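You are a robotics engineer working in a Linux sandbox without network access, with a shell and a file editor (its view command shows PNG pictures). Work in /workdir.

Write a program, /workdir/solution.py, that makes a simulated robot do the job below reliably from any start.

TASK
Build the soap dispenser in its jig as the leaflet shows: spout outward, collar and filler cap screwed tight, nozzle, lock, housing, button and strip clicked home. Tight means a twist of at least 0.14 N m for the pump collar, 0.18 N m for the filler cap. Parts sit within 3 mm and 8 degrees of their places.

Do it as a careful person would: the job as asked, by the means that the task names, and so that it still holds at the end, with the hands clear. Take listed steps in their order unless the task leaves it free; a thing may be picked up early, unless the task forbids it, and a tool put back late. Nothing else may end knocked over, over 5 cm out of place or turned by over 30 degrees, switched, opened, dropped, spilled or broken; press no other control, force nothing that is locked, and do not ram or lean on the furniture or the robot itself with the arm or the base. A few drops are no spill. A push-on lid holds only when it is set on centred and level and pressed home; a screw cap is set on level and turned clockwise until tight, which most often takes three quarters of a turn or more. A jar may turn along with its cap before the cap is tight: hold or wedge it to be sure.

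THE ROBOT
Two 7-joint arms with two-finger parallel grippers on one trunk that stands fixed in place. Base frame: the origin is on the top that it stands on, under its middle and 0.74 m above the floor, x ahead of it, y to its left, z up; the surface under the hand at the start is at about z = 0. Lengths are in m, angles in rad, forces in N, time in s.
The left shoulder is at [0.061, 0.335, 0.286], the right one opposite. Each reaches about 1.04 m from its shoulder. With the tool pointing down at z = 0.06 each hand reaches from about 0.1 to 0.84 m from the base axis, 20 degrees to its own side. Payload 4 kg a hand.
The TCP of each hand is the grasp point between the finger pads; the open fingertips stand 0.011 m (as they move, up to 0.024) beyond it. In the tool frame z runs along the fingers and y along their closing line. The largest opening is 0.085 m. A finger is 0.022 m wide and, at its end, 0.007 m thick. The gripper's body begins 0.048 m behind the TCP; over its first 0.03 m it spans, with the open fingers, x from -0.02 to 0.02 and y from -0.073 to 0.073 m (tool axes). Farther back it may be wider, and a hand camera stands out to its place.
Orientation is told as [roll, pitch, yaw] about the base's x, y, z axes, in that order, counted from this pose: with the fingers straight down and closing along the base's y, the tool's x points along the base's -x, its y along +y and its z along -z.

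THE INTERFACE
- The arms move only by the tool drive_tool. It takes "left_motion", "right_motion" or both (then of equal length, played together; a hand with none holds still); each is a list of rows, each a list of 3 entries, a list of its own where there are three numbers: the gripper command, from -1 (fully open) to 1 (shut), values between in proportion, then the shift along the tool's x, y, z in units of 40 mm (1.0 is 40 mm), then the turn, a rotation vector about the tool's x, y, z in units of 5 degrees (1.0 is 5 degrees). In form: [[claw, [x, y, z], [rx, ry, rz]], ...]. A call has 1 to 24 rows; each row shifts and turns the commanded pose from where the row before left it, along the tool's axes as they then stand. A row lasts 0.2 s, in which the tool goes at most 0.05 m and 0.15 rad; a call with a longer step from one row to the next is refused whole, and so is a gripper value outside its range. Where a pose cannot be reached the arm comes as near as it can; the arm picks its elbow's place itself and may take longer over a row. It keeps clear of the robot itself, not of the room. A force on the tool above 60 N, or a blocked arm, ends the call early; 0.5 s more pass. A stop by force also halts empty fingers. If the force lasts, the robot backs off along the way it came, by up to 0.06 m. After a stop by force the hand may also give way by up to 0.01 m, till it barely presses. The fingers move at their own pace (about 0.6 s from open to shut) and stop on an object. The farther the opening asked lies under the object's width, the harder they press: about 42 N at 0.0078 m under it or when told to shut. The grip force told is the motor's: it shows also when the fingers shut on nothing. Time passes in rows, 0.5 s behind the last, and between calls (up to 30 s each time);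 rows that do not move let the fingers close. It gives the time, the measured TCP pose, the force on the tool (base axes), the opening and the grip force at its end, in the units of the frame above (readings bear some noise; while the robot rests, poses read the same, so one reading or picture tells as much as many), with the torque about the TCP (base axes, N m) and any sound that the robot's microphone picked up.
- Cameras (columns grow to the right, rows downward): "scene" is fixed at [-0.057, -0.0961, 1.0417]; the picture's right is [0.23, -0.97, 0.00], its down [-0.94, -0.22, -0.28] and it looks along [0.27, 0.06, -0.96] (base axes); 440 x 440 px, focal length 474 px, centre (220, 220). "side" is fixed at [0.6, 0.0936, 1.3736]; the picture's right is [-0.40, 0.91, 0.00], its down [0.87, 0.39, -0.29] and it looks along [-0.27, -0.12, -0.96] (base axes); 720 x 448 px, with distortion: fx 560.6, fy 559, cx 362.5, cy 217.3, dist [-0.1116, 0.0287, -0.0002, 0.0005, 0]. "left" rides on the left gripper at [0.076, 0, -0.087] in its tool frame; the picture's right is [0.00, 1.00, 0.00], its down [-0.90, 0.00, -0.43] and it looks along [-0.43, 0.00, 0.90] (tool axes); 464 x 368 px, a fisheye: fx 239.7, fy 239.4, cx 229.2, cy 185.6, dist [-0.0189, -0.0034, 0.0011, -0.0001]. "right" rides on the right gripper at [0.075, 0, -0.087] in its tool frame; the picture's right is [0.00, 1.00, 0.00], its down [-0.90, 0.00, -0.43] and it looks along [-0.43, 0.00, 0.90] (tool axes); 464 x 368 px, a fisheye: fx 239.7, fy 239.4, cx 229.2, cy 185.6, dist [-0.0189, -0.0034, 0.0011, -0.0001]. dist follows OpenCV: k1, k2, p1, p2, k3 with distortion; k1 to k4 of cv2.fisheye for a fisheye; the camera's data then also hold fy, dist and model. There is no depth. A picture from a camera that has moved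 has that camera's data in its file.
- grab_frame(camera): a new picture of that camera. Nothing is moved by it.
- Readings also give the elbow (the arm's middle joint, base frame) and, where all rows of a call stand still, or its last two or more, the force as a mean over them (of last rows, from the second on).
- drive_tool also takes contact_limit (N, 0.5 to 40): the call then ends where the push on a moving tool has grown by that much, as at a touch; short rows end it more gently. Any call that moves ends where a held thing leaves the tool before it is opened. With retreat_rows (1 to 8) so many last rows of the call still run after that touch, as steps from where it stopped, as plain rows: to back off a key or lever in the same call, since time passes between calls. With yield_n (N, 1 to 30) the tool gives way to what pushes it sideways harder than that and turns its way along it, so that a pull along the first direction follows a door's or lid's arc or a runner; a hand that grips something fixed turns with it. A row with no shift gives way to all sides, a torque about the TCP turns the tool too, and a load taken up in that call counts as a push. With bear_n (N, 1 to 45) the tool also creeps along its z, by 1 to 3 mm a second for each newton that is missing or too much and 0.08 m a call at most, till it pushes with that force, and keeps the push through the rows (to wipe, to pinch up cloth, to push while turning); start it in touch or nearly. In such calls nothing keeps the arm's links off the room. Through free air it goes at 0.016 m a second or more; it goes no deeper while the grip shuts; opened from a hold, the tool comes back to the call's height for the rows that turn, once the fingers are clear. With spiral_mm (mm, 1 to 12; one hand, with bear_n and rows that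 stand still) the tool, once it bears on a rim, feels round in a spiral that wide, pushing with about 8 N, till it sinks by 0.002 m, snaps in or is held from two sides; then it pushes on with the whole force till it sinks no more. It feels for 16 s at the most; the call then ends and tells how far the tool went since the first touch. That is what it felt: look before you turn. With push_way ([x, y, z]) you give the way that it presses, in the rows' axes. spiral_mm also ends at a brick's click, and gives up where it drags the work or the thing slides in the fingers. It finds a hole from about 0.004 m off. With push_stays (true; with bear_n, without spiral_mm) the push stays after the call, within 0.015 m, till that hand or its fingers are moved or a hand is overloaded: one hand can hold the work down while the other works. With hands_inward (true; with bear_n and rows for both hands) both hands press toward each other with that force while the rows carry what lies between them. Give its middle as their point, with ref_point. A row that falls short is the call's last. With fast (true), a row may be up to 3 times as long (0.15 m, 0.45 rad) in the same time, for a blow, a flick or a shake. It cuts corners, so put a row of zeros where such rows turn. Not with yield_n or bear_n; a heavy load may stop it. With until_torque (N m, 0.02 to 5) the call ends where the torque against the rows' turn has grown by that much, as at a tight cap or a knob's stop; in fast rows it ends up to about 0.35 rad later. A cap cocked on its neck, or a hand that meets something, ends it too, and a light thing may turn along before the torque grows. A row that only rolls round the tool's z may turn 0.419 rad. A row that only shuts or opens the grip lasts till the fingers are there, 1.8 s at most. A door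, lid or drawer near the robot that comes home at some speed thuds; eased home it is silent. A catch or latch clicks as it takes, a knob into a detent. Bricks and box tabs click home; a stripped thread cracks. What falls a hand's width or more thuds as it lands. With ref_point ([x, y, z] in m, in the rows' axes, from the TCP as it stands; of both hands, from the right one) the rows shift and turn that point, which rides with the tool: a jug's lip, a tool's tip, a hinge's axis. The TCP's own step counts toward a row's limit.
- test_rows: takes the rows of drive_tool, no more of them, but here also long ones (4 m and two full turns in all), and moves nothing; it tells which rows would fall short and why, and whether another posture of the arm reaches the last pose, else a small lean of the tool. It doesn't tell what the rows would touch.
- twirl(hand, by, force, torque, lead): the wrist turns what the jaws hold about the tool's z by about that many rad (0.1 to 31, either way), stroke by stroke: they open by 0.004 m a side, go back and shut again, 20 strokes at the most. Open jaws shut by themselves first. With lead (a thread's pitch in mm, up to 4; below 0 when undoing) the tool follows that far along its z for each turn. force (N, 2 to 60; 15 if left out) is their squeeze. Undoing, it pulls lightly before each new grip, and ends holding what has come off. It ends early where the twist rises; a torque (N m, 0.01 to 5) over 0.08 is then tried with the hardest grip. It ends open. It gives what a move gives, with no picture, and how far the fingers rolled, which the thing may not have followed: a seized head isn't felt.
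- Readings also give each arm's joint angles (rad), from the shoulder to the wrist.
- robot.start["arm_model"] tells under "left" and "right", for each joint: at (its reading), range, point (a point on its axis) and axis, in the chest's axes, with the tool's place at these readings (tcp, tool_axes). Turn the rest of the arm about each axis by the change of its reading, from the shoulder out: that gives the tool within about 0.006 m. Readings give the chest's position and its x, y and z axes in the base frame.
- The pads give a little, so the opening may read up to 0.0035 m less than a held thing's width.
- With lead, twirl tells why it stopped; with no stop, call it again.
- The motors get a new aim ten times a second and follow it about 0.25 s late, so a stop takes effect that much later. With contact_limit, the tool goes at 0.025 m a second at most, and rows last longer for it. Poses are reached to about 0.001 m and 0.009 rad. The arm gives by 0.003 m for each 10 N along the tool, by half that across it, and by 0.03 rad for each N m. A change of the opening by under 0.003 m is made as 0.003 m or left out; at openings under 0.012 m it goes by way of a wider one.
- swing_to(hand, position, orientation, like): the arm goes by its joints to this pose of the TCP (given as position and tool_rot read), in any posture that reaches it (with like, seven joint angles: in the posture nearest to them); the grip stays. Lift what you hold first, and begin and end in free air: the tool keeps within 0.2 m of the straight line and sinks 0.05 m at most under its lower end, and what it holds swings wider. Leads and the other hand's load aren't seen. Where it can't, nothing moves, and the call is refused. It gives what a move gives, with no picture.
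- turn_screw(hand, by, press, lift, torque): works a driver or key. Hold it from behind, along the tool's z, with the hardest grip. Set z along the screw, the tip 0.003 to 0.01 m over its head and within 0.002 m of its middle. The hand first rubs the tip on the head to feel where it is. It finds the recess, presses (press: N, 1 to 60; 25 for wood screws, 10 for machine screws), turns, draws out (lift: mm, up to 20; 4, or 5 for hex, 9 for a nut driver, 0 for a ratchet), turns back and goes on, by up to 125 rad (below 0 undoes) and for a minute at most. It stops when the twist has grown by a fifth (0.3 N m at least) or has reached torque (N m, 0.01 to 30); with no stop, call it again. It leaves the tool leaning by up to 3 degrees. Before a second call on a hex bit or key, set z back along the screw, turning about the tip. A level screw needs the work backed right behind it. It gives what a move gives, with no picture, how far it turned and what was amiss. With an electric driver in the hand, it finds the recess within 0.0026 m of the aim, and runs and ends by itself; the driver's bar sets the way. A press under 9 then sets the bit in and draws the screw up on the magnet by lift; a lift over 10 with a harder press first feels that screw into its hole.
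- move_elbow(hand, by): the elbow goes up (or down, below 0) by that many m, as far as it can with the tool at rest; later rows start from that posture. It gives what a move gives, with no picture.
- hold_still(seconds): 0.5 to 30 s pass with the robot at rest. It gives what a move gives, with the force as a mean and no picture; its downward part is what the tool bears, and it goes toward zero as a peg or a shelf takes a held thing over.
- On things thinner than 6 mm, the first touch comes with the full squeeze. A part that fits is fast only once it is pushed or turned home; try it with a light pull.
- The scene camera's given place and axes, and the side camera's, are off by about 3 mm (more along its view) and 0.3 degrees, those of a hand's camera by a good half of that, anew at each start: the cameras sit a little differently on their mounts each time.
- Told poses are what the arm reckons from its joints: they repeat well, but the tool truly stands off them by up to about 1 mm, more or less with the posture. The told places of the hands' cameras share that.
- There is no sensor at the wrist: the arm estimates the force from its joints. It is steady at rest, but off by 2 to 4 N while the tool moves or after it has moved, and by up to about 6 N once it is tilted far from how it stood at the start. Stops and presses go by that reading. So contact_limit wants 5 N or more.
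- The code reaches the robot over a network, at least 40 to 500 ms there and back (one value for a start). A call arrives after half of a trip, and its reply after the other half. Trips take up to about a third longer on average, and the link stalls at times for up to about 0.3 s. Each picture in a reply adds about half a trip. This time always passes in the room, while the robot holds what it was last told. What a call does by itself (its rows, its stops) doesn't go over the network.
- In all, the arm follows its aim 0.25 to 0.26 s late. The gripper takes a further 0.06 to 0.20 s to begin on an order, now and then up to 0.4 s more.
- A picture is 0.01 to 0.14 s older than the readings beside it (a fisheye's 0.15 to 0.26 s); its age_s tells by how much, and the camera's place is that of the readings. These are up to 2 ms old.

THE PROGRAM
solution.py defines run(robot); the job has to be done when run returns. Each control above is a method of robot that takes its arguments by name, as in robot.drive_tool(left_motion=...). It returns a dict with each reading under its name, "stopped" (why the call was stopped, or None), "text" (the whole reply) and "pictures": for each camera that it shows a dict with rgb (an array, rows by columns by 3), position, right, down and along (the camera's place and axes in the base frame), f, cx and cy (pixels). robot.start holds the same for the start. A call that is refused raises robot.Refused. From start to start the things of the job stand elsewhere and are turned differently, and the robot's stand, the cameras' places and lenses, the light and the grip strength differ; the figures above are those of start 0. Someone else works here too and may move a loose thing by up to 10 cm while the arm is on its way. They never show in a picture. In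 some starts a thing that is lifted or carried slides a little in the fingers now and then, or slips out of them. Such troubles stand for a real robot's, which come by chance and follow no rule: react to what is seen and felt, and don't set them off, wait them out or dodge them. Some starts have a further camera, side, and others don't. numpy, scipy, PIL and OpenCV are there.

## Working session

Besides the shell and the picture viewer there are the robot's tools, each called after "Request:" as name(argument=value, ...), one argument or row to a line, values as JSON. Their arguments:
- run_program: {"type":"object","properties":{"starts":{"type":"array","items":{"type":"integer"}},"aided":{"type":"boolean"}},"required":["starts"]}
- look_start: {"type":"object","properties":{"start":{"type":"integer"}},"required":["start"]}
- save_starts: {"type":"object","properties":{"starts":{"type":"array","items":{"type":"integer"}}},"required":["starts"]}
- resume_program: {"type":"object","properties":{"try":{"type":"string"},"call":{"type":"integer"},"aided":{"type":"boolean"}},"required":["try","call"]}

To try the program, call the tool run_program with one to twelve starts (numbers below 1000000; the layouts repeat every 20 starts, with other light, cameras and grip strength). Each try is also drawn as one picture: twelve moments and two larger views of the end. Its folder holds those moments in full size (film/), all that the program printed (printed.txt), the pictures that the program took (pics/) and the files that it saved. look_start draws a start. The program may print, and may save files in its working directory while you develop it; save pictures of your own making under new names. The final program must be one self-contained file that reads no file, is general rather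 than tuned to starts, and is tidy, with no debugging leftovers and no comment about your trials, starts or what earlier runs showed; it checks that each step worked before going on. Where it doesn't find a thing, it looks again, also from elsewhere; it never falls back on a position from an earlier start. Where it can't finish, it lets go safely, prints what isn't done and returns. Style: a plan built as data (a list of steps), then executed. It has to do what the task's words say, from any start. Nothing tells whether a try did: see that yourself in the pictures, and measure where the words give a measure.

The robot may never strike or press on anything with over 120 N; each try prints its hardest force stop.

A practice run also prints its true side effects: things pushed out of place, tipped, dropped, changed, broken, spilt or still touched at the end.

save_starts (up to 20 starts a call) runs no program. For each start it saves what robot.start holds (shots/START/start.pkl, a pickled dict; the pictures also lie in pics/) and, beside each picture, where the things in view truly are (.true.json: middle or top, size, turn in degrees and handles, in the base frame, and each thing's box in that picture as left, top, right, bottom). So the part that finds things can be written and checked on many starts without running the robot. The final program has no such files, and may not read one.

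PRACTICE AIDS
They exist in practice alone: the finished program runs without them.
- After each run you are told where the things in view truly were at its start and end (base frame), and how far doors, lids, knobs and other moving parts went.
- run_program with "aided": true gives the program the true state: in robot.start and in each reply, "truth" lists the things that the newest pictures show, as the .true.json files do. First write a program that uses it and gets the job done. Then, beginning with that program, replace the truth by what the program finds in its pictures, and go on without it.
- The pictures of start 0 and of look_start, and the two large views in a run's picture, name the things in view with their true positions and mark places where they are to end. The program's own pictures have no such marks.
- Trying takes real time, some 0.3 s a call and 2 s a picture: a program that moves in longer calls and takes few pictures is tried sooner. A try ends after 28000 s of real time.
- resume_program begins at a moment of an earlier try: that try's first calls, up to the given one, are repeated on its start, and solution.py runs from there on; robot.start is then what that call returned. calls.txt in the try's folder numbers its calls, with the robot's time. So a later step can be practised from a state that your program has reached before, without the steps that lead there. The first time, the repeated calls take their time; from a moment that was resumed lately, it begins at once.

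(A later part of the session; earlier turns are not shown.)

```bash
cd /workdir && sed -n 1010,1500p solution.py
```

```text
    board = plate = Pose(np.mean([pose.p for pose in seen], 0) * [1, 1, 0], seen[0].R)
    mount = Pose(np.mean([(board.p - pose.p) @ view.told.R for pose, view in zip(seen, views)], 0))
    spreads = [0.003] * 3 + [0.005] * 2 + [0.003] * 2 + [0.003, 0.003, 0.01] * 2
    for _ in range(3):
        pairs = []
        for view in views:
            view.set_mount(mount)
            pairs += [(Tracing(view, board, [(BOARD, Pose())], [(PLATE, plate)]),
                       lambda v, eye=view.pose: (eye @ remount(v)).inv() @ shifted(board, v[5:7], v[7:10])),
                      (Tracing(view, plate, [(PLATE, Pose())], [(BOARD, board)]),
                       lambda v, eye=view.pose: (eye @ remount(v)).inv() @ shifted(plate, v[5:7], v[10:]))]
        fit = fit_edges(pairs, spreads, np.zeros(13), (3, 2, 1))
        mount = mount @ remount(fit.values)
        board, plate = shifted(board, (0, 0), fit.values[7:10]), shifted(plate, (0, 0), fit.values[10:])
    if fit.support < 0.3:
        raise Trouble("the jig does not look as it should")
    return mount, board, plate


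def find_leaflet(views, board):
    """The leaflet is the large thing that covers the mat in every view."""
    def foot(x, y):
        out = np.maximum(-x, abs(y) - 0.21)
        return np.select([x > 0.12, out < -0.03, out < 0, out < 0.016], [0, 0.3, 1, -1], 0)

    layers = top_views(views, [view.marks for view in views], 0.0)
    chart = np.where(np.isfinite(layers).any(0), np.nan_to_num(layers, nan=1.0).min(0), 0)
    x, y, _ = np.moveaxis(board.inv()(MAP), -1, 0)
    chart[(x > 0.375) | (y < OWN_SIDE[0]) | (y > OWN_SIDE[1])] = 0
    merit, pose = best_match(chart.astype(np.float32), foot, np.arange(-45, 46, 3) * DEG)
    if merit < 0.4:
        return None
    front = [view for view in views if (pose @ LEAFLET_FACE.pose).inv()(view.pose.p)[2] > 0.05]
    return settle(front, pose, [(Shape(LEAFLET_FACE), Pose())], play(8, 12, yaw=2.3), play(10, 10, yaw=3))[0]


# ---------------------------------------------------------------- telling the loose parts by outline and colour

BORDER = 4
FLANGE_FLANKS = np.array(list(product([*range(-11, -5), *range(6, 12)], [0], range(27, 32)))) * MM
GONE, MATCH, LONE_MATCH = 0.24, 0.4, 0.55


def window(picture, corner, shape):
    """A patch of a picture, with zeros where it juts out."""
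    shift = np.float32([[1, 0, -corner[0]], [0, 1, -corner[1]]])
    return cv2.warpAffine(picture, shift, tuple(shape[1::-1]), flags=cv2.INTER_NEAREST)


def colour_miss(part, tones):
    """How far the better half of some pixels lies from a part's colour."""
    hue = np.percentile(length(tones[:, :2] - part.tone[:2]), 40) / (0.07 + 0.3 * length(part.tone[:2]))
    return 0.1 * hue ** 2 + min(0.2, (0.15 if part.mirrors else 0.5) * (np.median(tones[:, 2]) - part.tone[2]) ** 2)


def colour_fits(part, tones):
    return np.percentile(length(tones[:, :2] - part.tone[:2]), 10) < 0.1 + 0.3 * length(part.tone[:2])


class Spotter:
    """Looks for parts in one view, in the pixels that nothing known accounts for.

    On the jig a part shows only against an earlier view from the same place.
    """

    def __init__(self, view, bench, before=None):
        self.view, self.bench = view, bench
        x, y, _ = np.moveaxis(bench.board.inv()(view.mat_points()), -1, 0)
        red, blue = view.tone[..., 0], view.tone[..., 1]
        line = (y < OWN_SIDE[0] + 0.04) & (blue < -0.08) & (red > 0) & (red < -0.95 * blue)
        self.marks = view.marks * (view.open & (x < 0.375) & (y < OWN_SIDE[1]))
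        self.strike(line.astype(np.uint8))
        fixed = self.strike(view.cover(bench.fixtures()))
        if before:
            self.marks[fixed] = (view.changes(before) * view.open)[fixed]

    def strike(self, mask):
        struck = cv2.dilate(mask, np.ones((3, 3), np.uint8)) > 0
        self.marks[struck & (self.marks > 0)] = 0
        return struck

    def strike_parts(self, placed):
        self.strike(self.view.cover([(part.shape, pose) for part, pose in placed]))

    def filling(self, part, pose):
        """The marked less the unmarked area within a part's outline."""
        mask, corner = self.view.patch(part.outline(pose), part.shape.breaks, pose, 0)
        return window(self.marks, corner, mask.shape)[mask > 0].sum() * self.view.pixel_size(pose.p) ** 2

    def match(self, part, pose, reach):
        """How well a part's outline fits within so many pixels of a pose, where, and how much of it is in sight."""
        view, middle = self.view, pose(part.shape.middle)
        way = view.pose.p - middle
        if length(way[:2]) > 1.2 * way[2] or not view.sees(middle):
            return 0.0, pose, 0.0
        mask, corner = view.patch(part.outline(pose), part.shape.breaks, pose, BORDER)
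        rim = cv2.dilate(mask, cv2.getStructuringElement(cv2.MORPH_ELLIPSE, (7, 7))) - mask
        kernel = np.float32(mask / mask.sum() - rim / rim.sum()) / 2
        field = window(self.marks, corner - reach, np.add(mask.shape, 2 * reach))
        _, merit, _, at = cv2.minMaxLoc(cv2.matchTemplate(field, kernel, cv2.TM_CCORR))
        shift = np.array(at) - reach
        marks = window(self.marks, corner + shift, mask.shape)
        shown = (mask > 0) & (marks > 0)
        if shown.any():
            merit -= colour_miss(part, window(view.tone, corner + shift, mask.shape)[shown])
        there = view.ground(view.project(middle) + shift, middle[2])
        return merit, pose.moved(there - middle), (marks[mask + rim > 0] != 0).mean()

    def patches(self, slant):
        """The marked patches on our side of the line, as middle pixel, extent in pixels, area and tones."""
        view = self.view
        solid = cv2.morphologyEx(np.uint8(self.marks > 0), cv2.MORPH_OPEN, np.ones((2, 2), np.uint8))
        count, labels, stats, centres = cv2.connectedComponentsWithStats(solid)
        for k in range(1, count):
            spot = view.ground(centres[k], 0.012)
            area, way = stats[k, cv2.CC_STAT_AREA] * view.pixel_size(spot) ** 2, view.pose.p - spot
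            if area > 7e-5 and length(way[:2]) < slant * way[2] and self.bench.owns(spot):
                yield centres[k], stats[k, 2:4].max(), area, view.tone[labels == k]

    def guesses(self, parts, slant):
        """For each patch, the best pose of each part that it could be."""
        for (pixel, extent, area, tones), part in product(self.patches(slant), parts):
            size = np.sort(part.shape.size)
            if area > 0.3 * size[0] * size[1] and colour_fits(part, tones):
                reach = 2 + int(max(0, extent - size[2] / self.view.pixel_size(self.view.ground(pixel, 0.012))) / 2)
                for rest in part.rests:
                    yield part, self.best_turn(part, rest, pixel, min(reach, 30))

    def best_turn(self, part, rest, pixel, reach):
        spot = self.view.ground(pixel, rest(part.shape.middle)[2]) * [1, 1, 0]

        def tried(yaw):
            return *self.match(part, Pose(spot, rot_z(yaw)) @ rest, reach), yaw

        ways = part.ways if rest is part.rests[0] else 1
        if ways == 0:
            return tried(0.0)[1]
        best = max(map(tried, np.arange(0, 360 / ways, 15) * DEG), key=first)
        return max([best] + [tried(best[3] + turn * DEG) for turn in (-5, 5)], key=first)[1]


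def verdict(spotters, part, pose):
    """How well the views that show the place bear out a part there; NaN if none shows it."""
    merits, _, shares = zip(*[spotter.match(part, pose, 2) for spotter in spotters])
    weights = [(share > 0.6) * share ** 4 / s.view.pixel_size(pose.p) ** 2 for share, s in zip(shares, spotters)]
    return np.average(merits / np.maximum(shares, 0.6), weights=weights) if any(weights) else np.nan


def share_out(guesses):
    """At most one place for each part and one part for each place, with the highest merit in all."""
    places, best = [], {}
    for merit, part, pose in sorted(guesses, key=lambda guess: -guess[0]):
        middle = pose(part.shape.middle) * [1, 1, 0]
        near = [k for k, (spot, radius) in enumerate(places) if length(spot - middle) < radius]
        if not near:
            places.append((middle, 0.006 + np.median(part.shape.size) / 2))
        best.setdefault((KIT.index(part), near[0] if near else len(places) - 1), (merit, pose))
    merits = np.zeros((len(KIT), len(places)))
    for pair, (merit, _) in best.items():
        merits[pair] = merit
    return [(KIT[pair[0]], best[pair][1]) for pair in zip(*linear_sum_assignment(-merits)) if pair in best]


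def take_stock(bench, spotters):
    """Forgets the parts that the views show to be gone, and looks for those whose places are not known."""
    for part, pose in list(bench.loose.items()):
        if verdict(spotters, part, pose) < GONE:
            bench.lose(part)
    known, least = list(bench.loose.items()), MATCH if len(spotters) > 2 else LONE_MATCH
    for slant in (0.6, 1.2):
        for spotter in spotters:
            spotter.strike_parts(known)
        guesses = [(verdict(spotters, part, pose) * 0.6 ** bench.doubts(part, pose(part.shape.middle)), part, pose)
                   for spotter in spotters for part, pose in spotter.guesses(bench.missing(), slant)
                   if bench.owns(pose.p)]
        known = share_out([guess for guess in guesses if guess[0] > least])
        for part, pose in known:
            bench.note(part, pose)
    for spotter in spotters:
        spotter.strike_parts(known)


def leftovers(bench, spotters, part):
    """The places of patches that nothing accounts for and that could be a part, the likeliest first."""
    size, found, places = np.sort(part.shape.size), [], []
    for spotter in spotters:
        for pixel, _, area, tones in spotter.patches(1.0):
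            place = spotter.view.ground(pixel, 0.015)
            if area > 0.2 * size[0] * size[1] and colour_fits(part, tones):
                miss = colour_miss(part, tones) + 0.1 * abs(np.log(area / size[1] / size[2]))
                found.append((miss + 0.3 * bench.doubts(part, place), place))
    for _, place in sorted(found, key=first):
        if all(length(place - other) > 0.04 for other in places):
            places.append(place)
    return places


def close_fits(view, bench, part):
    """A loose part's exact pose from a close view, for each of its rests and ends, with the merits, best first."""
    others, spotter = bench.things(but=part), Spotter(view, bench)
    pixel = view.project(bench.loose[part](part.shape.middle))
    found = []
    for rest in part.rests:
        lying = rest is not part.rests[0]
        rough = spotter.best_turn(part, rest, pixel, 9)
        leeway = play(3, 3, yaw=(lying or part.ways > 0) * min(20, 0.006 / length(part.shape.size[:2]) / DEG))
        for turn in (0.0, np.pi) if lying or part.ways == 1 else (0.0,):
            middle = Pose(rough(part.shape.middle))
            shown = Pose(R=rot_z(turn)) @ middle.inv() @ rough
            there, fit = settle([view], middle, [(part.shape, shown)], leeway, leeway, others)
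            merit, pose, share = spotter.match(part, there @ shown, 1)
            if part.mirrors and lying:
                merit, pose, share = max((spotter.match(part, there.changed(play(yaw=nudge)) @ shown, 4)
                                          for nudge in range(-12, 13, 2)), key=first)
                flanks = view.lookup(spotter.marks, view.project(pose(FLANGE_FLANKS))).mean()
                found.append((1.6 * merit / max(share, 0.6) + 0.3 * flanks, pose))
            else:
                found.append((fit.support + merit / max(share, 0.6), there @ shown))
    return sorted(found, key=lambda trial: -trial[0])


# ---------------------------------------------------------------- a part that may lie any way up

def headings(part, level):
    """The yaws at which a part looks different, when its axis is upright or is not."""
    return np.arange(0, 360 / (part.ways or 360) if level else 360, 20) * DEG


def climb(merit, middle, moves):
    """The best pose that steps of these sizes, and then smaller ones, lead to."""
    best = merit(middle)
    for scale in (1, 0.5, 0.25):
        for _ in range(4):
            last = middle
            for move in np.diag(moves * scale)[moves > 0]:
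                for trial in (middle.changed(move), middle.changed(-move)):
                    if (value := merit(trial)) > best:
                        best, middle = value, trial
                        break
            if middle is last:
                break
    return best, middle


class Locator:
    """Finds a part's pose in views from several sides, by its outline and then by its edges.

    A part lies on the mat on a stable side, or it is propped by something else; it neither floats nor sinks in.
    """

    def __init__(self, spotters, bench, part):
        self.spotters, self.part, self.others = spotters, part, bench.things(but=part)
        self.props, self.room = Room(bench.blocks(but=part)), Room(bench.blocks(but=part) + [MAT])
        self.skin, self.centred = part.shape.edges(UP + MM, 0.006)[0], Pose(-part.shape.middle)

    def misfit(self, pose, room):
        return max(0.0, abs(room.gap(pose(self.skin))) - 0.0015)

    def outline_merit(self, pose):
        return (np.mean([spotter.filling(self.part, pose) for spotter in self.spotters])
                - 0.3 * self.misfit(pose, self.room) * np.median(self.part.shape.size))

    def lowered(self, middle):
        for _ in range(5):
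            middle = middle.raised(-self.room.gap((middle @ self.centred)(self.skin)))
        return middle

    def by_edges(self, frame, lie, spreads):
        for _ in range(2):
            frame, fit = settle([spotter.view for spotter in self.spotters], frame, [(self.part.shape, lie)],
                                play(), spreads, self.others)
        return fit, frame @ lie

    def flat(self, spot):
        """For each stable side, the fits with the ends either way round."""
        for rest in self.part.sides:
            def merit(frame):
                return self.outline_merit(frame @ rest)

            yaws = headings(self.part, np.sin(rest.tilt) < 0.1)
            _, best = max((climb(merit, Pose(spot * [1, 1, 0], rot_z(yaw)), play(4, 4)) for yaw in yaws), key=first)
            for turn in (0, 180) if yaws[-1] > np.pi else (0,):
                _, frame = climb(merit, best.changed(play(yaw=turn)), play(3, 3, yaw=10))
                yield 0.0, *self.by_edges(frame, rest, play(3, 3, yaw=8))

    def propped(self, spot):
        """Fits at any tilt, with the doubt that they raise."""
        def merit(middle):
            return self.outline_merit(middle @ self.centred)

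        part, turning, found = self.part, float(self.part.ways > 0), []
        above, spins = spot + UP * part.shape.size.max() / 2, np.arange(0, 360 / (part.ways or 360), 45) * DEG
        trials = [max((self.lowered(Pose(above, rot_z(yaw) @ rot_x(tilt * DEG) @ rot_z(spin)))
                       for yaw in headings(part, tilt % 180 == 0)), key=merit)
                  for tilt in range(0, 181, 30) for spin in (spins if tilt % 180 else [0.0])]
        for _, middle in sorted((climb(merit, trial, play(4, 4, 4, 12, 12, 12 * turning))
                                 for trial in sorted(trials, key=merit)[-14:]), key=first, reverse=True)[:8]:
            for flip in (play(), play(roll=180), play(pitch=180), play(yaw=180))[:4 if turning else 2]:
                pose = middle.changed(flip) @ self.centred
                if self.misfit(pose, self.props) < 0.004 and all(
                        pose.angle_to(other) > 8 * DEG or length(pose.p - other.p) > 0.003 for other in found):
                    fit, pose = self.by_edges(middle.changed(flip), self.centred, play(3, 3, 3, 8, 8, 8 * turning))
                    found.append(pose)
                    yield 0.08 + 40 * max(0.0, self.misfit(pose, self.props) - self.misfit(pose, self.room)), fit, pose

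    def fits(self, place):
        """The poses that the part may have near a place, with their merits, best first."""
        size = self.part.shape.size
        spots = place * [1, 1, 0] + lattice((-0.03, 0.03), (-0.03, 0.03), (0.006, 0.1), 0.004)
        votes = sum(s.view.lookup(cv2.blur(s.marks, (int(np.median(size) / s.view.pixel_size(place)),) * 2),
                                  s.view.project(spots)) for s in self.spotters)
        spot = spots[np.argmax(votes - 10 * length(spots - place))]
        found = list(self.flat(spot))
        if self.props.gap(np.array([spot, spot * [1, 1, 0]])) < 0.7 * size.max() + 0.005:
            found += self.propped(spot)
        count = np.mean([fit.count for _, fit, _ in found]) + 1
        return sorted(((0.25 + (fit.support - 0.25) * fit.count / count - 40 * self.misfit(pose, self.room) - doubt
                        + np.nan_to_num(verdict(self.spotters, self.part, pose)), self.part.tidied(pose))
                       for doubt, fit, pose in found), key=first, reverse=True)


# ---------------------------------------------------------------- getting about

PARK = {hand: Pose((0.48, 0.41 * side, 0.43), pointing_down(side * np.pi / 2)) for hand, side in SIDES.items()}
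HUB = {hand: Pose((0.27, 0.12 * side, 0.33), pointing_down(side * np.pi / 2)) for hand, side in SIDES.items()}
LEVELS = (0.06, 0.07, 0.085, 0.1, 0.115, 0.13, 0.15, 0.17, 0.2, 0.25, 0.31, 0.4)
HEADROOM, CARRY_HEIGHT = 0.06, 0.03
TRAVEL_GAP, BODY_GAP, LEAST_GAP = 0.014, 0.008, 0.0048
SWING_SAG = 0.04


@dataclass
class Load:
    """A held part with its pose in the tool frame and the width that the pads span."""
    part: Part
    pose: Pose
    width: float

    @property
    def points(self):
        shape = self.part.shape
        return self.pose(np.vstack([shape.points, lattice(*zip(shape.low, shape.high), 0.02)]))


@dataclass
class Route:
    """The poses up, across and down, and the joint angles at the end of the way across."""
    up: list
    across: list
    down: list
    joints: np.ndarray


def straightened(pose, share):
    """The pose with the fingers straight down, moved that share of the way to under the wrist."""
    return Pose(pose.p - share * HAND * pose.R[:, 2] * [1, 1, 0], pointing_down(pose.yaw))


@dataclass
class Traveller:
    """A hand as it sets out: where it is, how far it is open and what it holds."""
    hand: str
    pose: Pose
    joints: np.ndarray
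    opening: float
    load: Load = None

    @classmethod
    def of(cls, arm):
        return cls(arm.hand, arm.aim, arm.joints, arm.width, arm.load)

    @cached_property
    def outline(self):
        return np.vstack(hand_shape(round(self.opening, 3)) + ((self.load.points,) if self.load else ()))

    def fits(self, room, pose, margin=TRAVEL_GAP):
        """An empty hand passes over any loose part; a part is carried low, as far as the way is known to be clear."""
        points = pose(self.outline)
        return points[:, 2].min() > (CARRY_HEIGHT if self.load else HEADROOM) and room.gap(points) > margin

    def climbs(self, room, pose, straight):
        """For each level, the poses by which the hand rises to it as far as it can and, if asked, gets straight.

        Where there is no room to get straight, it does so lower down.
        """
        way, high, lower = room.way_out(pose, self.opening), pose, None
        for level in LEVELS:
            higher = pose.moved(way * max(0.0, level - pose.p[2]))
            if room.posture(self.hand, [higher], joints=6) and room.hand_gaps(higher, self.opening)[1] > BODY_GAP:
                high = higher
            if not straight or pose.tilt > 170 * DEG:
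                yield [high]
                continue
            tops = (straightened(high, share).at_least(level) for share in (0, 0.35, 0.7, 1))
            turns = [[high] + high.steps_to(top, 4) for top in tops]
            turns += [lower + [lower[-1].at_least(level)]] if lower else []
            turn = next((turn for turn in turns if room.posture(self.hand, turn[1:])
                         and all(self.fits(room, between, BODY_GAP) for between in turn[1:])), None)
            lower = turn or lower
            yield turn

    def route(self, room, goal, swung):
        """The lowest clear route to a goal. A swing sags, and is made with the fingers straight down."""
        sag, swivel = SWING_SAG * swung, wrap(self.joints - inverse(self.hand, self.pose))
        for up, down in zip(self.climbs(room, self.pose, swung), self.climbs(room, goal, swung)):
            posture = up and down and room.posture(self.hand, down[::-1] + [goal])
            if not posture:
                continue
            start, end = up[-1], down[-1]
            joints = inverse(self.hand, start) + (swivel if len(up) == 1 else 0)
            if swung and min(inverse(self.hand, start)[5], posture[0][5]) < WRIST_BEND:
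                continue
            across = joint_path(self.hand, start, end, joints, posture[0], 0.03 if self.load else 0.045)
            aloft = min(room.gap(pose.at_least(0.25)(self.outline)) for pose in (start, end))
            margin = np.clip(aloft - 0.002, LEAST_GAP, TRAVEL_GAP)
            limbs = (limb_points(self.hand, q) for q in np.linspace(joints, posture[0], 7)[2:])
            if (all(self.fits(room, pose.raised(-sag), margin) for pose in [start] + across)
                    and all(room.gap(points) > 0.06 for points in limbs)):
                return Route(up, across, down[-2::-1] + [goal], posture[0])
        return None


class Mover:
    """Takes the hands from place to place; while one works, the other is parked."""

    def __init__(self, rig, bench):
        self.rig, self.bench = rig, bench
        self.trails = {hand: [] for hand in SIDES}

    def room(self, hand, but=None):
        other = other_hand(hand)
        return Room(self.bench.blocks(but) + arm_blocks(other, inverse(other, PARK[other])))

    def draw_in(self):
        """Brings both arms from any start to their parking places."""
        for hand, arm in self.rig.arms.items():
            shoulder = SHOULDER * [1, SIDES[hand], 0]
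            high = arm.aim.at_least(0.38)
            arm.go(high, Pose(shoulder + 0.32 * unit(high.p * [1, 1, 0] - shoulder) + UP * high.p[2], high.R))
        for hand, arm in self.rig.arms.items():
            arm.swing(PARK[hand], inverse(hand, PARK[hand]))

    def parked(self, hand):
        return length(self.rig.arms[hand].aim.p - PARK[hand].p) < 0.02

    def park(self, hand):
        if not self.parked(hand):
            self.travel(self.rig.arms[hand], PARK[hand])

    def take(self, hand):
        """The arm that is to work next."""
        self.park(other_hand(hand))
        return self.rig.arms[hand]

    def over(self, arm, pose, rise):
        """The pose that lies so much higher on the hand's way out."""
        return pose.moved(rise * self.room(arm.hand).way_out(pose, arm.width))

    def rise(self, arm, height):
        arm.go(self.over(arm, arm.aim, max(0.0, height)), step=0.01)

    def admits(self, arm, pose):
        """Whether a hand has room at a pose, and a way from there to the middle."""
        room = self.room(arm.hand)
        there = Traveller(arm.hand, pose, inverse(arm.hand, pose), arm.width, arm.load)
        return (room.posture(arm.hand, [pose]) and there.fits(room, pose, TRAVEL_GAP + 0.002)
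                and any(there.route(room, HUB[arm.hand], swung) for swung in (True, False)))

    def reach(self, arm, goal):
        """Goes to a pose, if need be by way of the middle; false if there is no clear way."""
        return self.proceed(arm, goal) or (self.get_out(arm) and self.proceed(arm, goal))

    def get_out(self, arm):
        """Goes to the middle; from a tight corner, first back the way it came or with the wrist rolled another way."""
        high, room, traveller = arm.aim.at_least(0.2), self.room(arm.hand), Traveller.of(arm)
        rolls = [Pose(high.p, rot_z(turn * DEG) @ high.R) for turn in (45, -45, 90, -90, 135, -135, 180)]
        stops = (stop for stop in self.trails[arm.hand][:-7:-1] + rolls if traveller.fits(room, stop, LEAST_GAP))
        while not self.proceed(arm, HUB[arm.hand]):
            if not any(self.proceed(arm, stop) for stop in stops):
                return False
        return True

    def travel(self, arm, goal):
        if not self.reach(arm, goal):
            raise Trouble(f"there is no clear way for the {arm.hand} hand")

    @staticmethod
    def suits_rows(arm, route):
        """Rows that turn the tool far let the elbow drift out, so such ways are gone by the joints."""
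        change = abs(route.joints - arm.joints)
        gentle = arm.load and arm.aim.angle_to(route.down[-1]) < 0.8 and change[2] < 0.4 and change.max() < 1.8
```

```bash
cd /workdir && sed -n 1500,1900p solution.py
```

```text
        gentle = arm.load and arm.aim.angle_to(route.down[-1]) < 0.8 and change[2] < 0.4 and change.max() < 1.8
        return (change.max() < 0.7 or gentle) and arm.in_reach(route.up + route.across + route.down)

    def proceed(self, arm, goal):
        """Up, across and down; false if there is no such way, or if the arm cannot follow it."""
        room, traveller = self.room(arm.hand), Traveller.of(arm)
        route = traveller.route(room, goal, swung=False)
        swung = not (route and self.suits_rows(arm, route))
        if swung:
            route = traveller.route(room, goal, swung=True)
        if route is None:
            return False
        self.trails[arm.hand].append(arm.aim)
        try:
            arm.go(*route.up, step=0.025)
        except OutOfReach as reason:
            if not (swung and arm.aim.tilt > 170 * DEG and traveller.fits(room, arm.aim.raised(-SWING_SAG))):
                return False
        try:
            if swung:
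                arm.swing(route.across[-1], route.joints)
            else:
                arm.go(*route.across, step=0.049)
            arm.go(*route.down, step=0.025)
        except OutOfReach as reason:
            return False
        return True


# ---------------------------------------------------------------- choosing grips

LEANS = np.array([0, 10, -10, 20, -20, 35, -35, 45, -45, 55, -55]) * DEG
PAD_PLACES = [(0.0, 0.005), (0.0067, 0.0043), (-0.0067, 0.0043)]
FINGER_GAP, TABLE_GAP = 0.0008, 0.001
APPROACH, LANDING_HEIGHT, MOST_DROP = 0.07, 0.016, 0.0065
EASY, NO_PROGRESS = 6.5, 8.0
UPRIGHT, MOST_LEAN = 4 * DEG, 58 * DEG
SPOTS = lattice((0.17, 0.57), (-0.3, 0.32), (0, 0), 0.02)[::2]


@dataclass
class Grip:
    """How a hand takes a part. If the part is only to be moved, landing is the tool's pose for setting it down."""
    hand: str
    tool: Pose
    load: Load
    opening: float
    landing: Pose = None


def lowest(tool, width):
    """The heights of the fingers and of the rest of the hand."""
    return [tool(points)[:, 2].min() for points in hand_shape(round(width, 3))]


def righting(load, tilt):
    """The tool's lean that stands a load up, or lays one that is upside down on its side; None if there is none."""
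    up = load.pose.R[:, 2]
    lean = np.arctan2(up[0], -up[2])
    if tilt > 125 * DEG:
        lean -= np.copysign(np.pi / 2, lean)
    return lean if abs(up[1]) < 0.25 and abs(lean) < MOST_LEAN + load.part.rights else None


def setting_down(load, lean):
    """The tool's pose, at a lean, when its load or a finger rests on the origin, and how far the load then drops.

    The pose is None if that is too far, or if the hand is too near the mat.
    """
    rest, shape = Pose(R=pointing_down(0, lean)) @ load.pose, load.part.shape
    hold = Pose(-np.r_[rest(shape.middle)[:2], rest(shape.points)[:, 2].min()], pointing_down(0, lean))
    fingers, body = lowest(hold, load.width)
    drop = max(0.0, 0.5 * TABLE_GAP - fingers)
    return hold.raised(drop) if drop < MOST_DROP and body + drop > BODY_GAP else None, drop


def closing_along(line):
    """Tool axes that close along a line, or level if it is nearly so, with the fingers as far down as they go."""
    y = unit(line * [1, 1, abs(line[2]) > 0.25])
    z = unit(y * y[2] - UP)
    return np.stack([np.cross(y, z), y, z], 1)


def pinches(part, pose):
    """The ways to pinch a part as it rests, as cost, tool pose, load and pose for setting down."""
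    itself = Room(part.shape.blocks(pose))
    for rank, (middle, axis, width) in enumerate(part.pinches):
        for turn in part.turns if part.ways else part.turns[:1 if axis == 2 else 12]:
            line = (pose @ turn).R[:, axis]
            slope = abs(line[2])
            if slope > (0.7 if part.ways or axis == 2 else 0.14):
                continue
            for side, lean, (x, inset) in product((1, -1), LEANS, PAD_PLACES):
                axes = closing_along(side * line) @ rot_y(lean)
                tool = Pose((pose @ turn)(middle) - axes @ [x, 0, tip_depth(width) - inset], axes)
                fingers, body = lowest(tool, width)
                short = max(0.0, TABLE_GAP - fingers)
                tool = tool.raised(short)
                if short > 0.003 or body < BODY_GAP or min(itself.hand_gaps(tool, width + 0.008)) < 0.0012:
                    continue
                cost = (0.7 * rank + abs(lean) + 40 * abs(x) + 2 * slope
                        + np.interp(short, (0, 0.0015, 0.003), (0, 0.45, 1.8)))
                load = Load(part, tool.inv() @ pose, width)
                ends, stand = [(NO_PROGRESS, lean)], righting(load, pose.tilt)
                if stand is not None and pose.tilt > UPRIGHT:
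                    end = np.clip(stand, -MOST_LEAN, MOST_LEAN)
                    ends.append((3.5 * ((stand - end) / part.rights) ** 2, end))
                for more, end in ends:
                    hold, drop = setting_down(load, end)
                    if hold:
                        yield cost + more + 250 * drop, tool, load, hold


class Planner:
    """Finds grips that keep clear of the other things, and that differ from those tried in vain."""

    def __init__(self, mover):
        self.mover, self.bench = mover, mover.bench
        self.tried = []

    def choose(self, part, seat, hands):
        """A grip that takes a part to its seat; failing that, one that stands it up or makes room, or None."""
        def helps(rest):
            changed = length(rest.p - pose.p) > 0.04 or rest.angle_to(pose) > 0.3
            return changed and (self.direct(part, rest, seat, SIDES) or any(self.takes(part, rest, SIDES, easy=True)))

        pose = self.bench.loose[part]
        grip = (self.direct(part, pose, seat, hands) or self.shifting(part, hands, helps, easy=True)
                or self.shifting(part, hands, helps))
        for neighbour in self.neighbours(part):
            grip = grip or self.shifting(neighbour, hands)
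        return grip

    def neighbours(self, part):
        points = self.bench.loose[part](part.shape.points)
        gaps = {other: Room(other.shape.blocks(pose)).gap(points)
                for other, pose in self.bench.loose.items() if other is not part}
        return sorted((other for other in gaps if gaps[other] < 0.06), key=gaps.get)

    def access(self, hand, room, tool, width):
        """The cost, the opening and the joint angles with which a hand comes down round a part; None if it cannot."""
        if not room.posture(hand, [tool]):
            return None
        closed, found = room.hand_gaps(tool, width), []
        for spread in (0.016, 0.008):
            opening = min(width + spread, FULL_OPENING)
            fingers, body = np.minimum(closed, room.hand_gaps(tool, opening))
            if fingers > FINGER_GAP and body > BODY_GAP:
                found.append((np.interp(fingers, (0, 0.003, 0.008), (12, 2.5, 0)) + np.interp(body, (0, 0.02), (2, 0))
                              + 150 * (0.016 - spread), opening))
        high = found and tool.moved(APPROACH * room.way_out(tool, width))
        posture = high and room.posture(hand, [high, tool])
        if not posture or room.hand_gaps(high, width)[1] < TRAVEL_GAP + 0.004:
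            return None
        cost, opening = min(found)
        cost += 3 * sum(side == hand and length(tool.p - pose.p) < 0.03 and tool.angle_to(pose) < 0.3
                        for side, pose in self.tried)
        cost += 4 * max(0, WRIST_BEND - posture[1][5])
        return cost + 0.3 * self.mover.parked(hand) + 4 * max(0, -SIDES[hand] * tool.p[1]), opening, posture[1]

    def direct(self, part, pose, seat, hands):
        """The grip from straight above by which an upright part goes to its seat, or None."""
        if pose.tilt > UPRIGHT:
            return None
        found = []
        for hand, side in product(hands, (1,) if part.spins else (1, -1)):
            room = self.mover.room(hand, but=part)
            hold = Pose(UP * (part.tip + tip_depth(part.width)), pointing_down(side * np.pi / 2))
            posture = room.posture(hand, [(seat @ hold).raised(APPROACH), seat @ hold])
            for turn in part.turns if posture else ():
                access = self.access(hand, room, pose @ turn @ hold, part.width)
                if access and access[0] < NO_PROGRESS:
                    cost, opening, joints = access
                    cost += (0.3 * abs(joints - posture[1]).max() + 0.3 * abs(posture[1][6])
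                             + 0.5 * abs(wrap((pose @ turn).yaw - seat.yaw)))
                    found.append((cost, Grip(hand, pose @ turn @ hold, Load(part, hold.inv(), part.width), opening)))
        return min(found, key=first)[1] if found else None

    def takes(self, part, pose, hands, easy=False):
        """The pinches that a hand can get at, as cost, grip, pose for setting down and joint angles.

        Easy ones are those that right the part, and do so nearly as well as any can.
        """
        rooms = {hand: self.mover.room(hand, but=part) for hand in hands}
        ways = list(pinches(part, pose))
        most = min([EASY] + [cost + 3 for cost, *_ in ways]) if easy else np.inf
        for cost, tool, load, hold in ways:
            for hand in hands if cost < most else ():
                access = self.access(hand, rooms[hand], tool, load.width)
                if access and cost + access[0] < most:
                    yield cost + access[0], Grip(hand, tool, load, access[1]), hold, access[2]

    def shifting(self, part, hands, helps=None, easy=False):
        """A grip that takes a part to a roomy spot, and sets it down upright if it can."""
        kinds, found = {}, [(np.inf, None)]
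        for take in sorted(self.takes(part, self.bench.loose[part], hands, easy), key=first):
            grip, hold = take[1:3]
            kinds.setdefault((grip.hand, *np.round(4 * grip.tool.R).flat, round(4 * hold.R[2, 0])), take)
        for cost, grip, hold, joints in list(kinds.values())[:24]:
            if cost + 1.5 < min(found, key=first)[0]:
                traveller = Traveller(grip.hand, grip.tool, joints, grip.load.width, grip.load)
                more, grip.landing = self.landing(traveller, hold, helps)
                found.append((cost + more, grip))
        return min(found, key=first)[1]

    def spots(self, room, near, radius):
        """Places on the mat with that much room round them, the nearest first."""
        found = []
        for spot in sorted(SPOTS + [0, self.bench.board.p[1], 0], key=lambda spot: length(spot - near)):
            if (all(length(spot - other) > 0.035 for other in found) and room.gap(spot[None]) > radius
                    and all(length(spot[:2] - SHOULDER[:2] * [1, side]) > 0.29 for side in (1, -1))):
                found.append(spot)
        return found

    def landing(self, traveller, hold, helps=None):
        """The cost and the tool's pose for setting a load down on a roomy spot, in a way that helps if asked."""
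        hand, load, here = traveller.hand, traveller.load, traveller.pose.p
        room, found, failed = self.mover.room(hand, but=load.part), [], []
        for spot in self.spots(room, here, 0.028 + length((hold(load.points))[:, :2]).max()):
            for yaw in range(0, 360, 15 if hold.tilt < 130 * DEG else 30) if len(found) < 80 else ():
                goal = Pose(spot, rot_z(yaw * DEG)) @ hold
                if access := self.access(hand, room, goal, load.width):
                    turn = abs(access[2] - traveller.joints).max()
                    found.append((access[0] + turn + 3 * length(spot - here), yaw, goal))
        for cost, yaw, goal in sorted(found, key=first):
            if failed.count(yaw) < 2:
                if ((helps is None or helps(load.part.dropped(goal @ load.pose)))
                        and traveller.route(room, goal.raised(LANDING_HEIGHT), swung=True)):
                    return cost, goal
                failed.append(yaw)
        return np.inf, None


# ---------------------------------------------------------------- looking

SURVEY = [("right", 0.45, -0.3), ("right", 0.19, -0.3), ("right", 0.19, -0.06), ("right", 0.45, -0.06),
          ("left", 0.45, 0.38), ("left", 0.19, 0.38), ("left", 0.19, 0.16), ("left", 0.45, 0.16)]
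SURVEY_SHIFTS = [(0, 0, 0), (-0.05, 0.05, 0.03), (0.04, -0.05, 0.02)]
SURVEY_HEIGHT, JIG_HEIGHT, CLOSE_HEIGHT = 0.3, 0.16, 0.11
AWKWARD = [(0.04, 25 * DEG), (0.08, 30 * DEG), (-0.03, -15 * DEG), (0.06, 45 * DEG), (-0.06, -30 * DEG)]
STRAIGHT_ABOVE = [(0.07, 0.0), (0.03, 0.0), (-0.02, 0.0)] + AWKWARD
ASLANT = [(0.0, 0.0), (0.04, 0.0), (-0.04, 0.0)] + AWKWARD
SURE, CLEAR_LEAD = 1.0, 0.15


class Scout:
    """Takes the cameras to things and keeps the bench up to date."""

    def __init__(self, mover):
        self.mover, self.bench = mover, mover.bench
        self.surveys = 0
        self.refuted = {}
        self.record = []

    def nearer_arm(self, point):
        return self.mover.take("left" if point[1] > 0 else "right")

    def survey(self):
        """Views of the whole workplace with the arms that took them, each time from other places."""
        shift, found = SURVEY_SHIFTS[self.surveys % len(SURVEY_SHIFTS)], []
        self.surveys += 1
        for hand, x, y in SURVEY:
            arm = self.mover.take(hand)
            pose = Pose((x, y, SURVEY_HEIGHT), pointing_down(np.pi)).moved(shift)
            if self.mover.admits(arm, pose) and self.mover.reach(arm, pose):
                found.append((arm, arm.look()))
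        return found

    def rolled(self, arm, height, yaws):
        """Views of the jig from over its middle, with the wrist rolled to each yaw that it can have."""
        views = []
        for yaw in yaws:
            pose = Pose(self.bench.board.p + UP * height, pointing_down(SIDES[arm.hand] * yaw * DEG))
            if self.mover.admits(arm, pose):
                if not views:
                    self.mover.travel(arm, pose)
                arm.swing(pose, inverse(arm.hand, pose))
                views.append(arm.look())
        return views

    def view_jig(self):
        """Views of the jig from its two ends; they are always taken from the same places, so as to be compared."""
        arm = self.nearer_arm(self.bench.board.p)
        arm.jaws(FULL_OPENING)
        return self.rolled(arm, JIG_HEIGHT, (90, 270))

    def get_bearings(self):
        """Finds the jig and the leaflet, calibrates both cameras on the jig, and finds the parts."""
        bench, seen = self.bench, self.survey()
        views = [view for _, view in seen]
        bench.board = bench.plate = find_jig(views)
        bench.leaflet = find_leaflet(views, bench.board)
        for hand in reversed(SIDES):
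            arm = self.mover.take(hand)
            around = self.rolled(arm, CLOSE_HEIGHT, (-10, 75, 160, 245))
            if len(around) < 3:
                raise Trouble("the hands cannot look at the jig from all sides")
            arm.mount, bench.board, bench.plate = calibrate(around, bench.board)
        for arm, view in seen:
            view.set_mount(arm.mount)
        bench.leaflet = find_leaflet(views, bench.board)
        take_stock(bench, [Spotter(view, bench) for view in views])
        self.record = self.view_jig()

    def look_from(self, arm, poses):
        """A view from the first of the poses that the hand gets to, or None."""
        for pose in islice((pose for pose in poses if self.mover.admits(arm, pose)), 8):
            if self.mover.reach(arm, pose):
                return arm.look()
        return None

    def overhead(self, arm, point, yaw, least, vantages=STRAIGHT_ABOVE):
        """A close view of a point: by this hand, from the first vantage and at this yaw, as far as there is room."""
        turns = sorted(np.arange(-150, 181, 30) * DEG, key=abs)
        poses = [Pose(point * [1, 1, 0], rot_z(yaw + turn)) @ Pose((aside, 0, least + rise), pointing_down(0, lean))
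                 for (aside, lean), turn, rise in product(vantages, turns, (0, 0.015, 0.03, 0.045, 0.06, 0.08))]
        for hand in [arm.hand] if arm.load else [arm.hand, other_hand(arm.hand)]:
            view = self.look_from(self.mover.take(hand), poses)
            if view:
                return view
        raise Trouble("no camera can get close to it")

    def jig_spotters(self):
        return [Spotter(view, self.bench, before) for view, before in zip(self.view_jig(), self.record)]

    def sweeps(self, part, surveys):
        """Sets of views in which to look for a part: round its last place, on the jig, and then everywhere."""
        bench, place = self.bench, self.bench.astray.pop(part, None)
        if place is not None:
            yield [Spotter(self.overhead(self.nearer_arm(place), place, np.pi, JIG_HEIGHT), bench)]
        if part in bench.upset:
            yield self.jig_spotters()
        for _ in range(surveys):
            spotters = [Spotter(view, bench) for _, view in self.survey()]
            bench.loose = {other: pose for other, pose in bench.loose.items()
                           if other in bench.upset or np.isnan(verdict(spotters, other, pose))}
            yield spotters

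    def search(self, part, surveys):
        """Looks for a part whose place is not known; whether it was found."""
        for spotters in self.sweeps(part, surveys):
            take_stock(self.bench, spotters)
            if part in self.bench.loose:
                return True
            places = leftovers(self.bench, spotters, part)[:2]
            if any(self.examine(self.nearer_arm(place), part, place) for place in places):
                return True
        return False

    def find(self, part):
        """Makes sure of a part's place, and looks for others that have gone astray, as they may be in the way."""
        bench = self.bench
        for other in list(bench.astray):
            if other is not part and other in bench.missing():
                self.search(other, surveys=1)
        if part not in bench.loose and not self.search(part, surveys=len(SURVEY_SHIFTS)):
            raise Trouble("it is nowhere to be seen")

    def inspect(self, arm, part, yaw):
        """Takes a loose part's exact pose; false if it is not where it was thought to be."""
        bench = self.bench
        middle = bench.loose[part](part.shape.middle)
        if part not in bench.upset:
            view = self.overhead(arm, middle, yaw, CLOSE_HEIGHT)
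            take_stock(bench, [Spotter(view, bench)])
            if part not in bench.loose or length(bench.loose[part](part.shape.middle) - middle) > 0.02:
                return False
            fits = close_fits(view, bench, part)
            merit, pose = self.likeliest(part, fits)
            if merit > SURE and (part.mirrors or all(rival < merit - CLEAR_LEAD for rival, _ in fits[1:])):
                bench.note(part, pose)
                return True
        return self.review(arm, part)

    def review(self, arm, part):
        """Forgets a loose part's pose and takes it anew; whether the part is there."""
        self.bench.lose(part)
        return self.examine(arm, part, self.bench.astray[part])

    def likeliest(self, part, fits):
        """The best fit, leaving out those with the ends the way round that the fingers have found wrong."""
        refuted = self.refuted.get(part, np.zeros(3))
        return next((fit for fit in fits if fit[1].R[:, 2] @ refuted < 0.8), fits[0])

    def examine(self, arm, part, place):
        """Looks at a place from three sides for a part that may lie any way up; whether it is there."""
        bench = self.bench
        near_jig = Room(BOARD.blocks(bench.board)).gap(place[None] * [1, 1, 0]) < 0.03
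        spotters = self.jig_spotters() if near_jig else []
        for yaw in np.array([60, 180, 300]) * DEG * SIDES[arm.hand]:
            view = self.overhead(arm, place, yaw, 0.08 + part.shape.size.max() / 2, ASLANT)
            spotters.append(Spotter(view, bench))
        for spotter in spotters:
            spotter.strike_parts(bench.loose.items())
        fits = Locator(spotters, bench, part).fits(place)
        merit, pose = self.likeliest(part, fits)
        if not merit > SURE - 0.1 * bench.doubts(part, place):
            bench.mistaken.append((part, place))
            return False
        bench.note(part, pose)
        bench.astray.pop(part, None)
```

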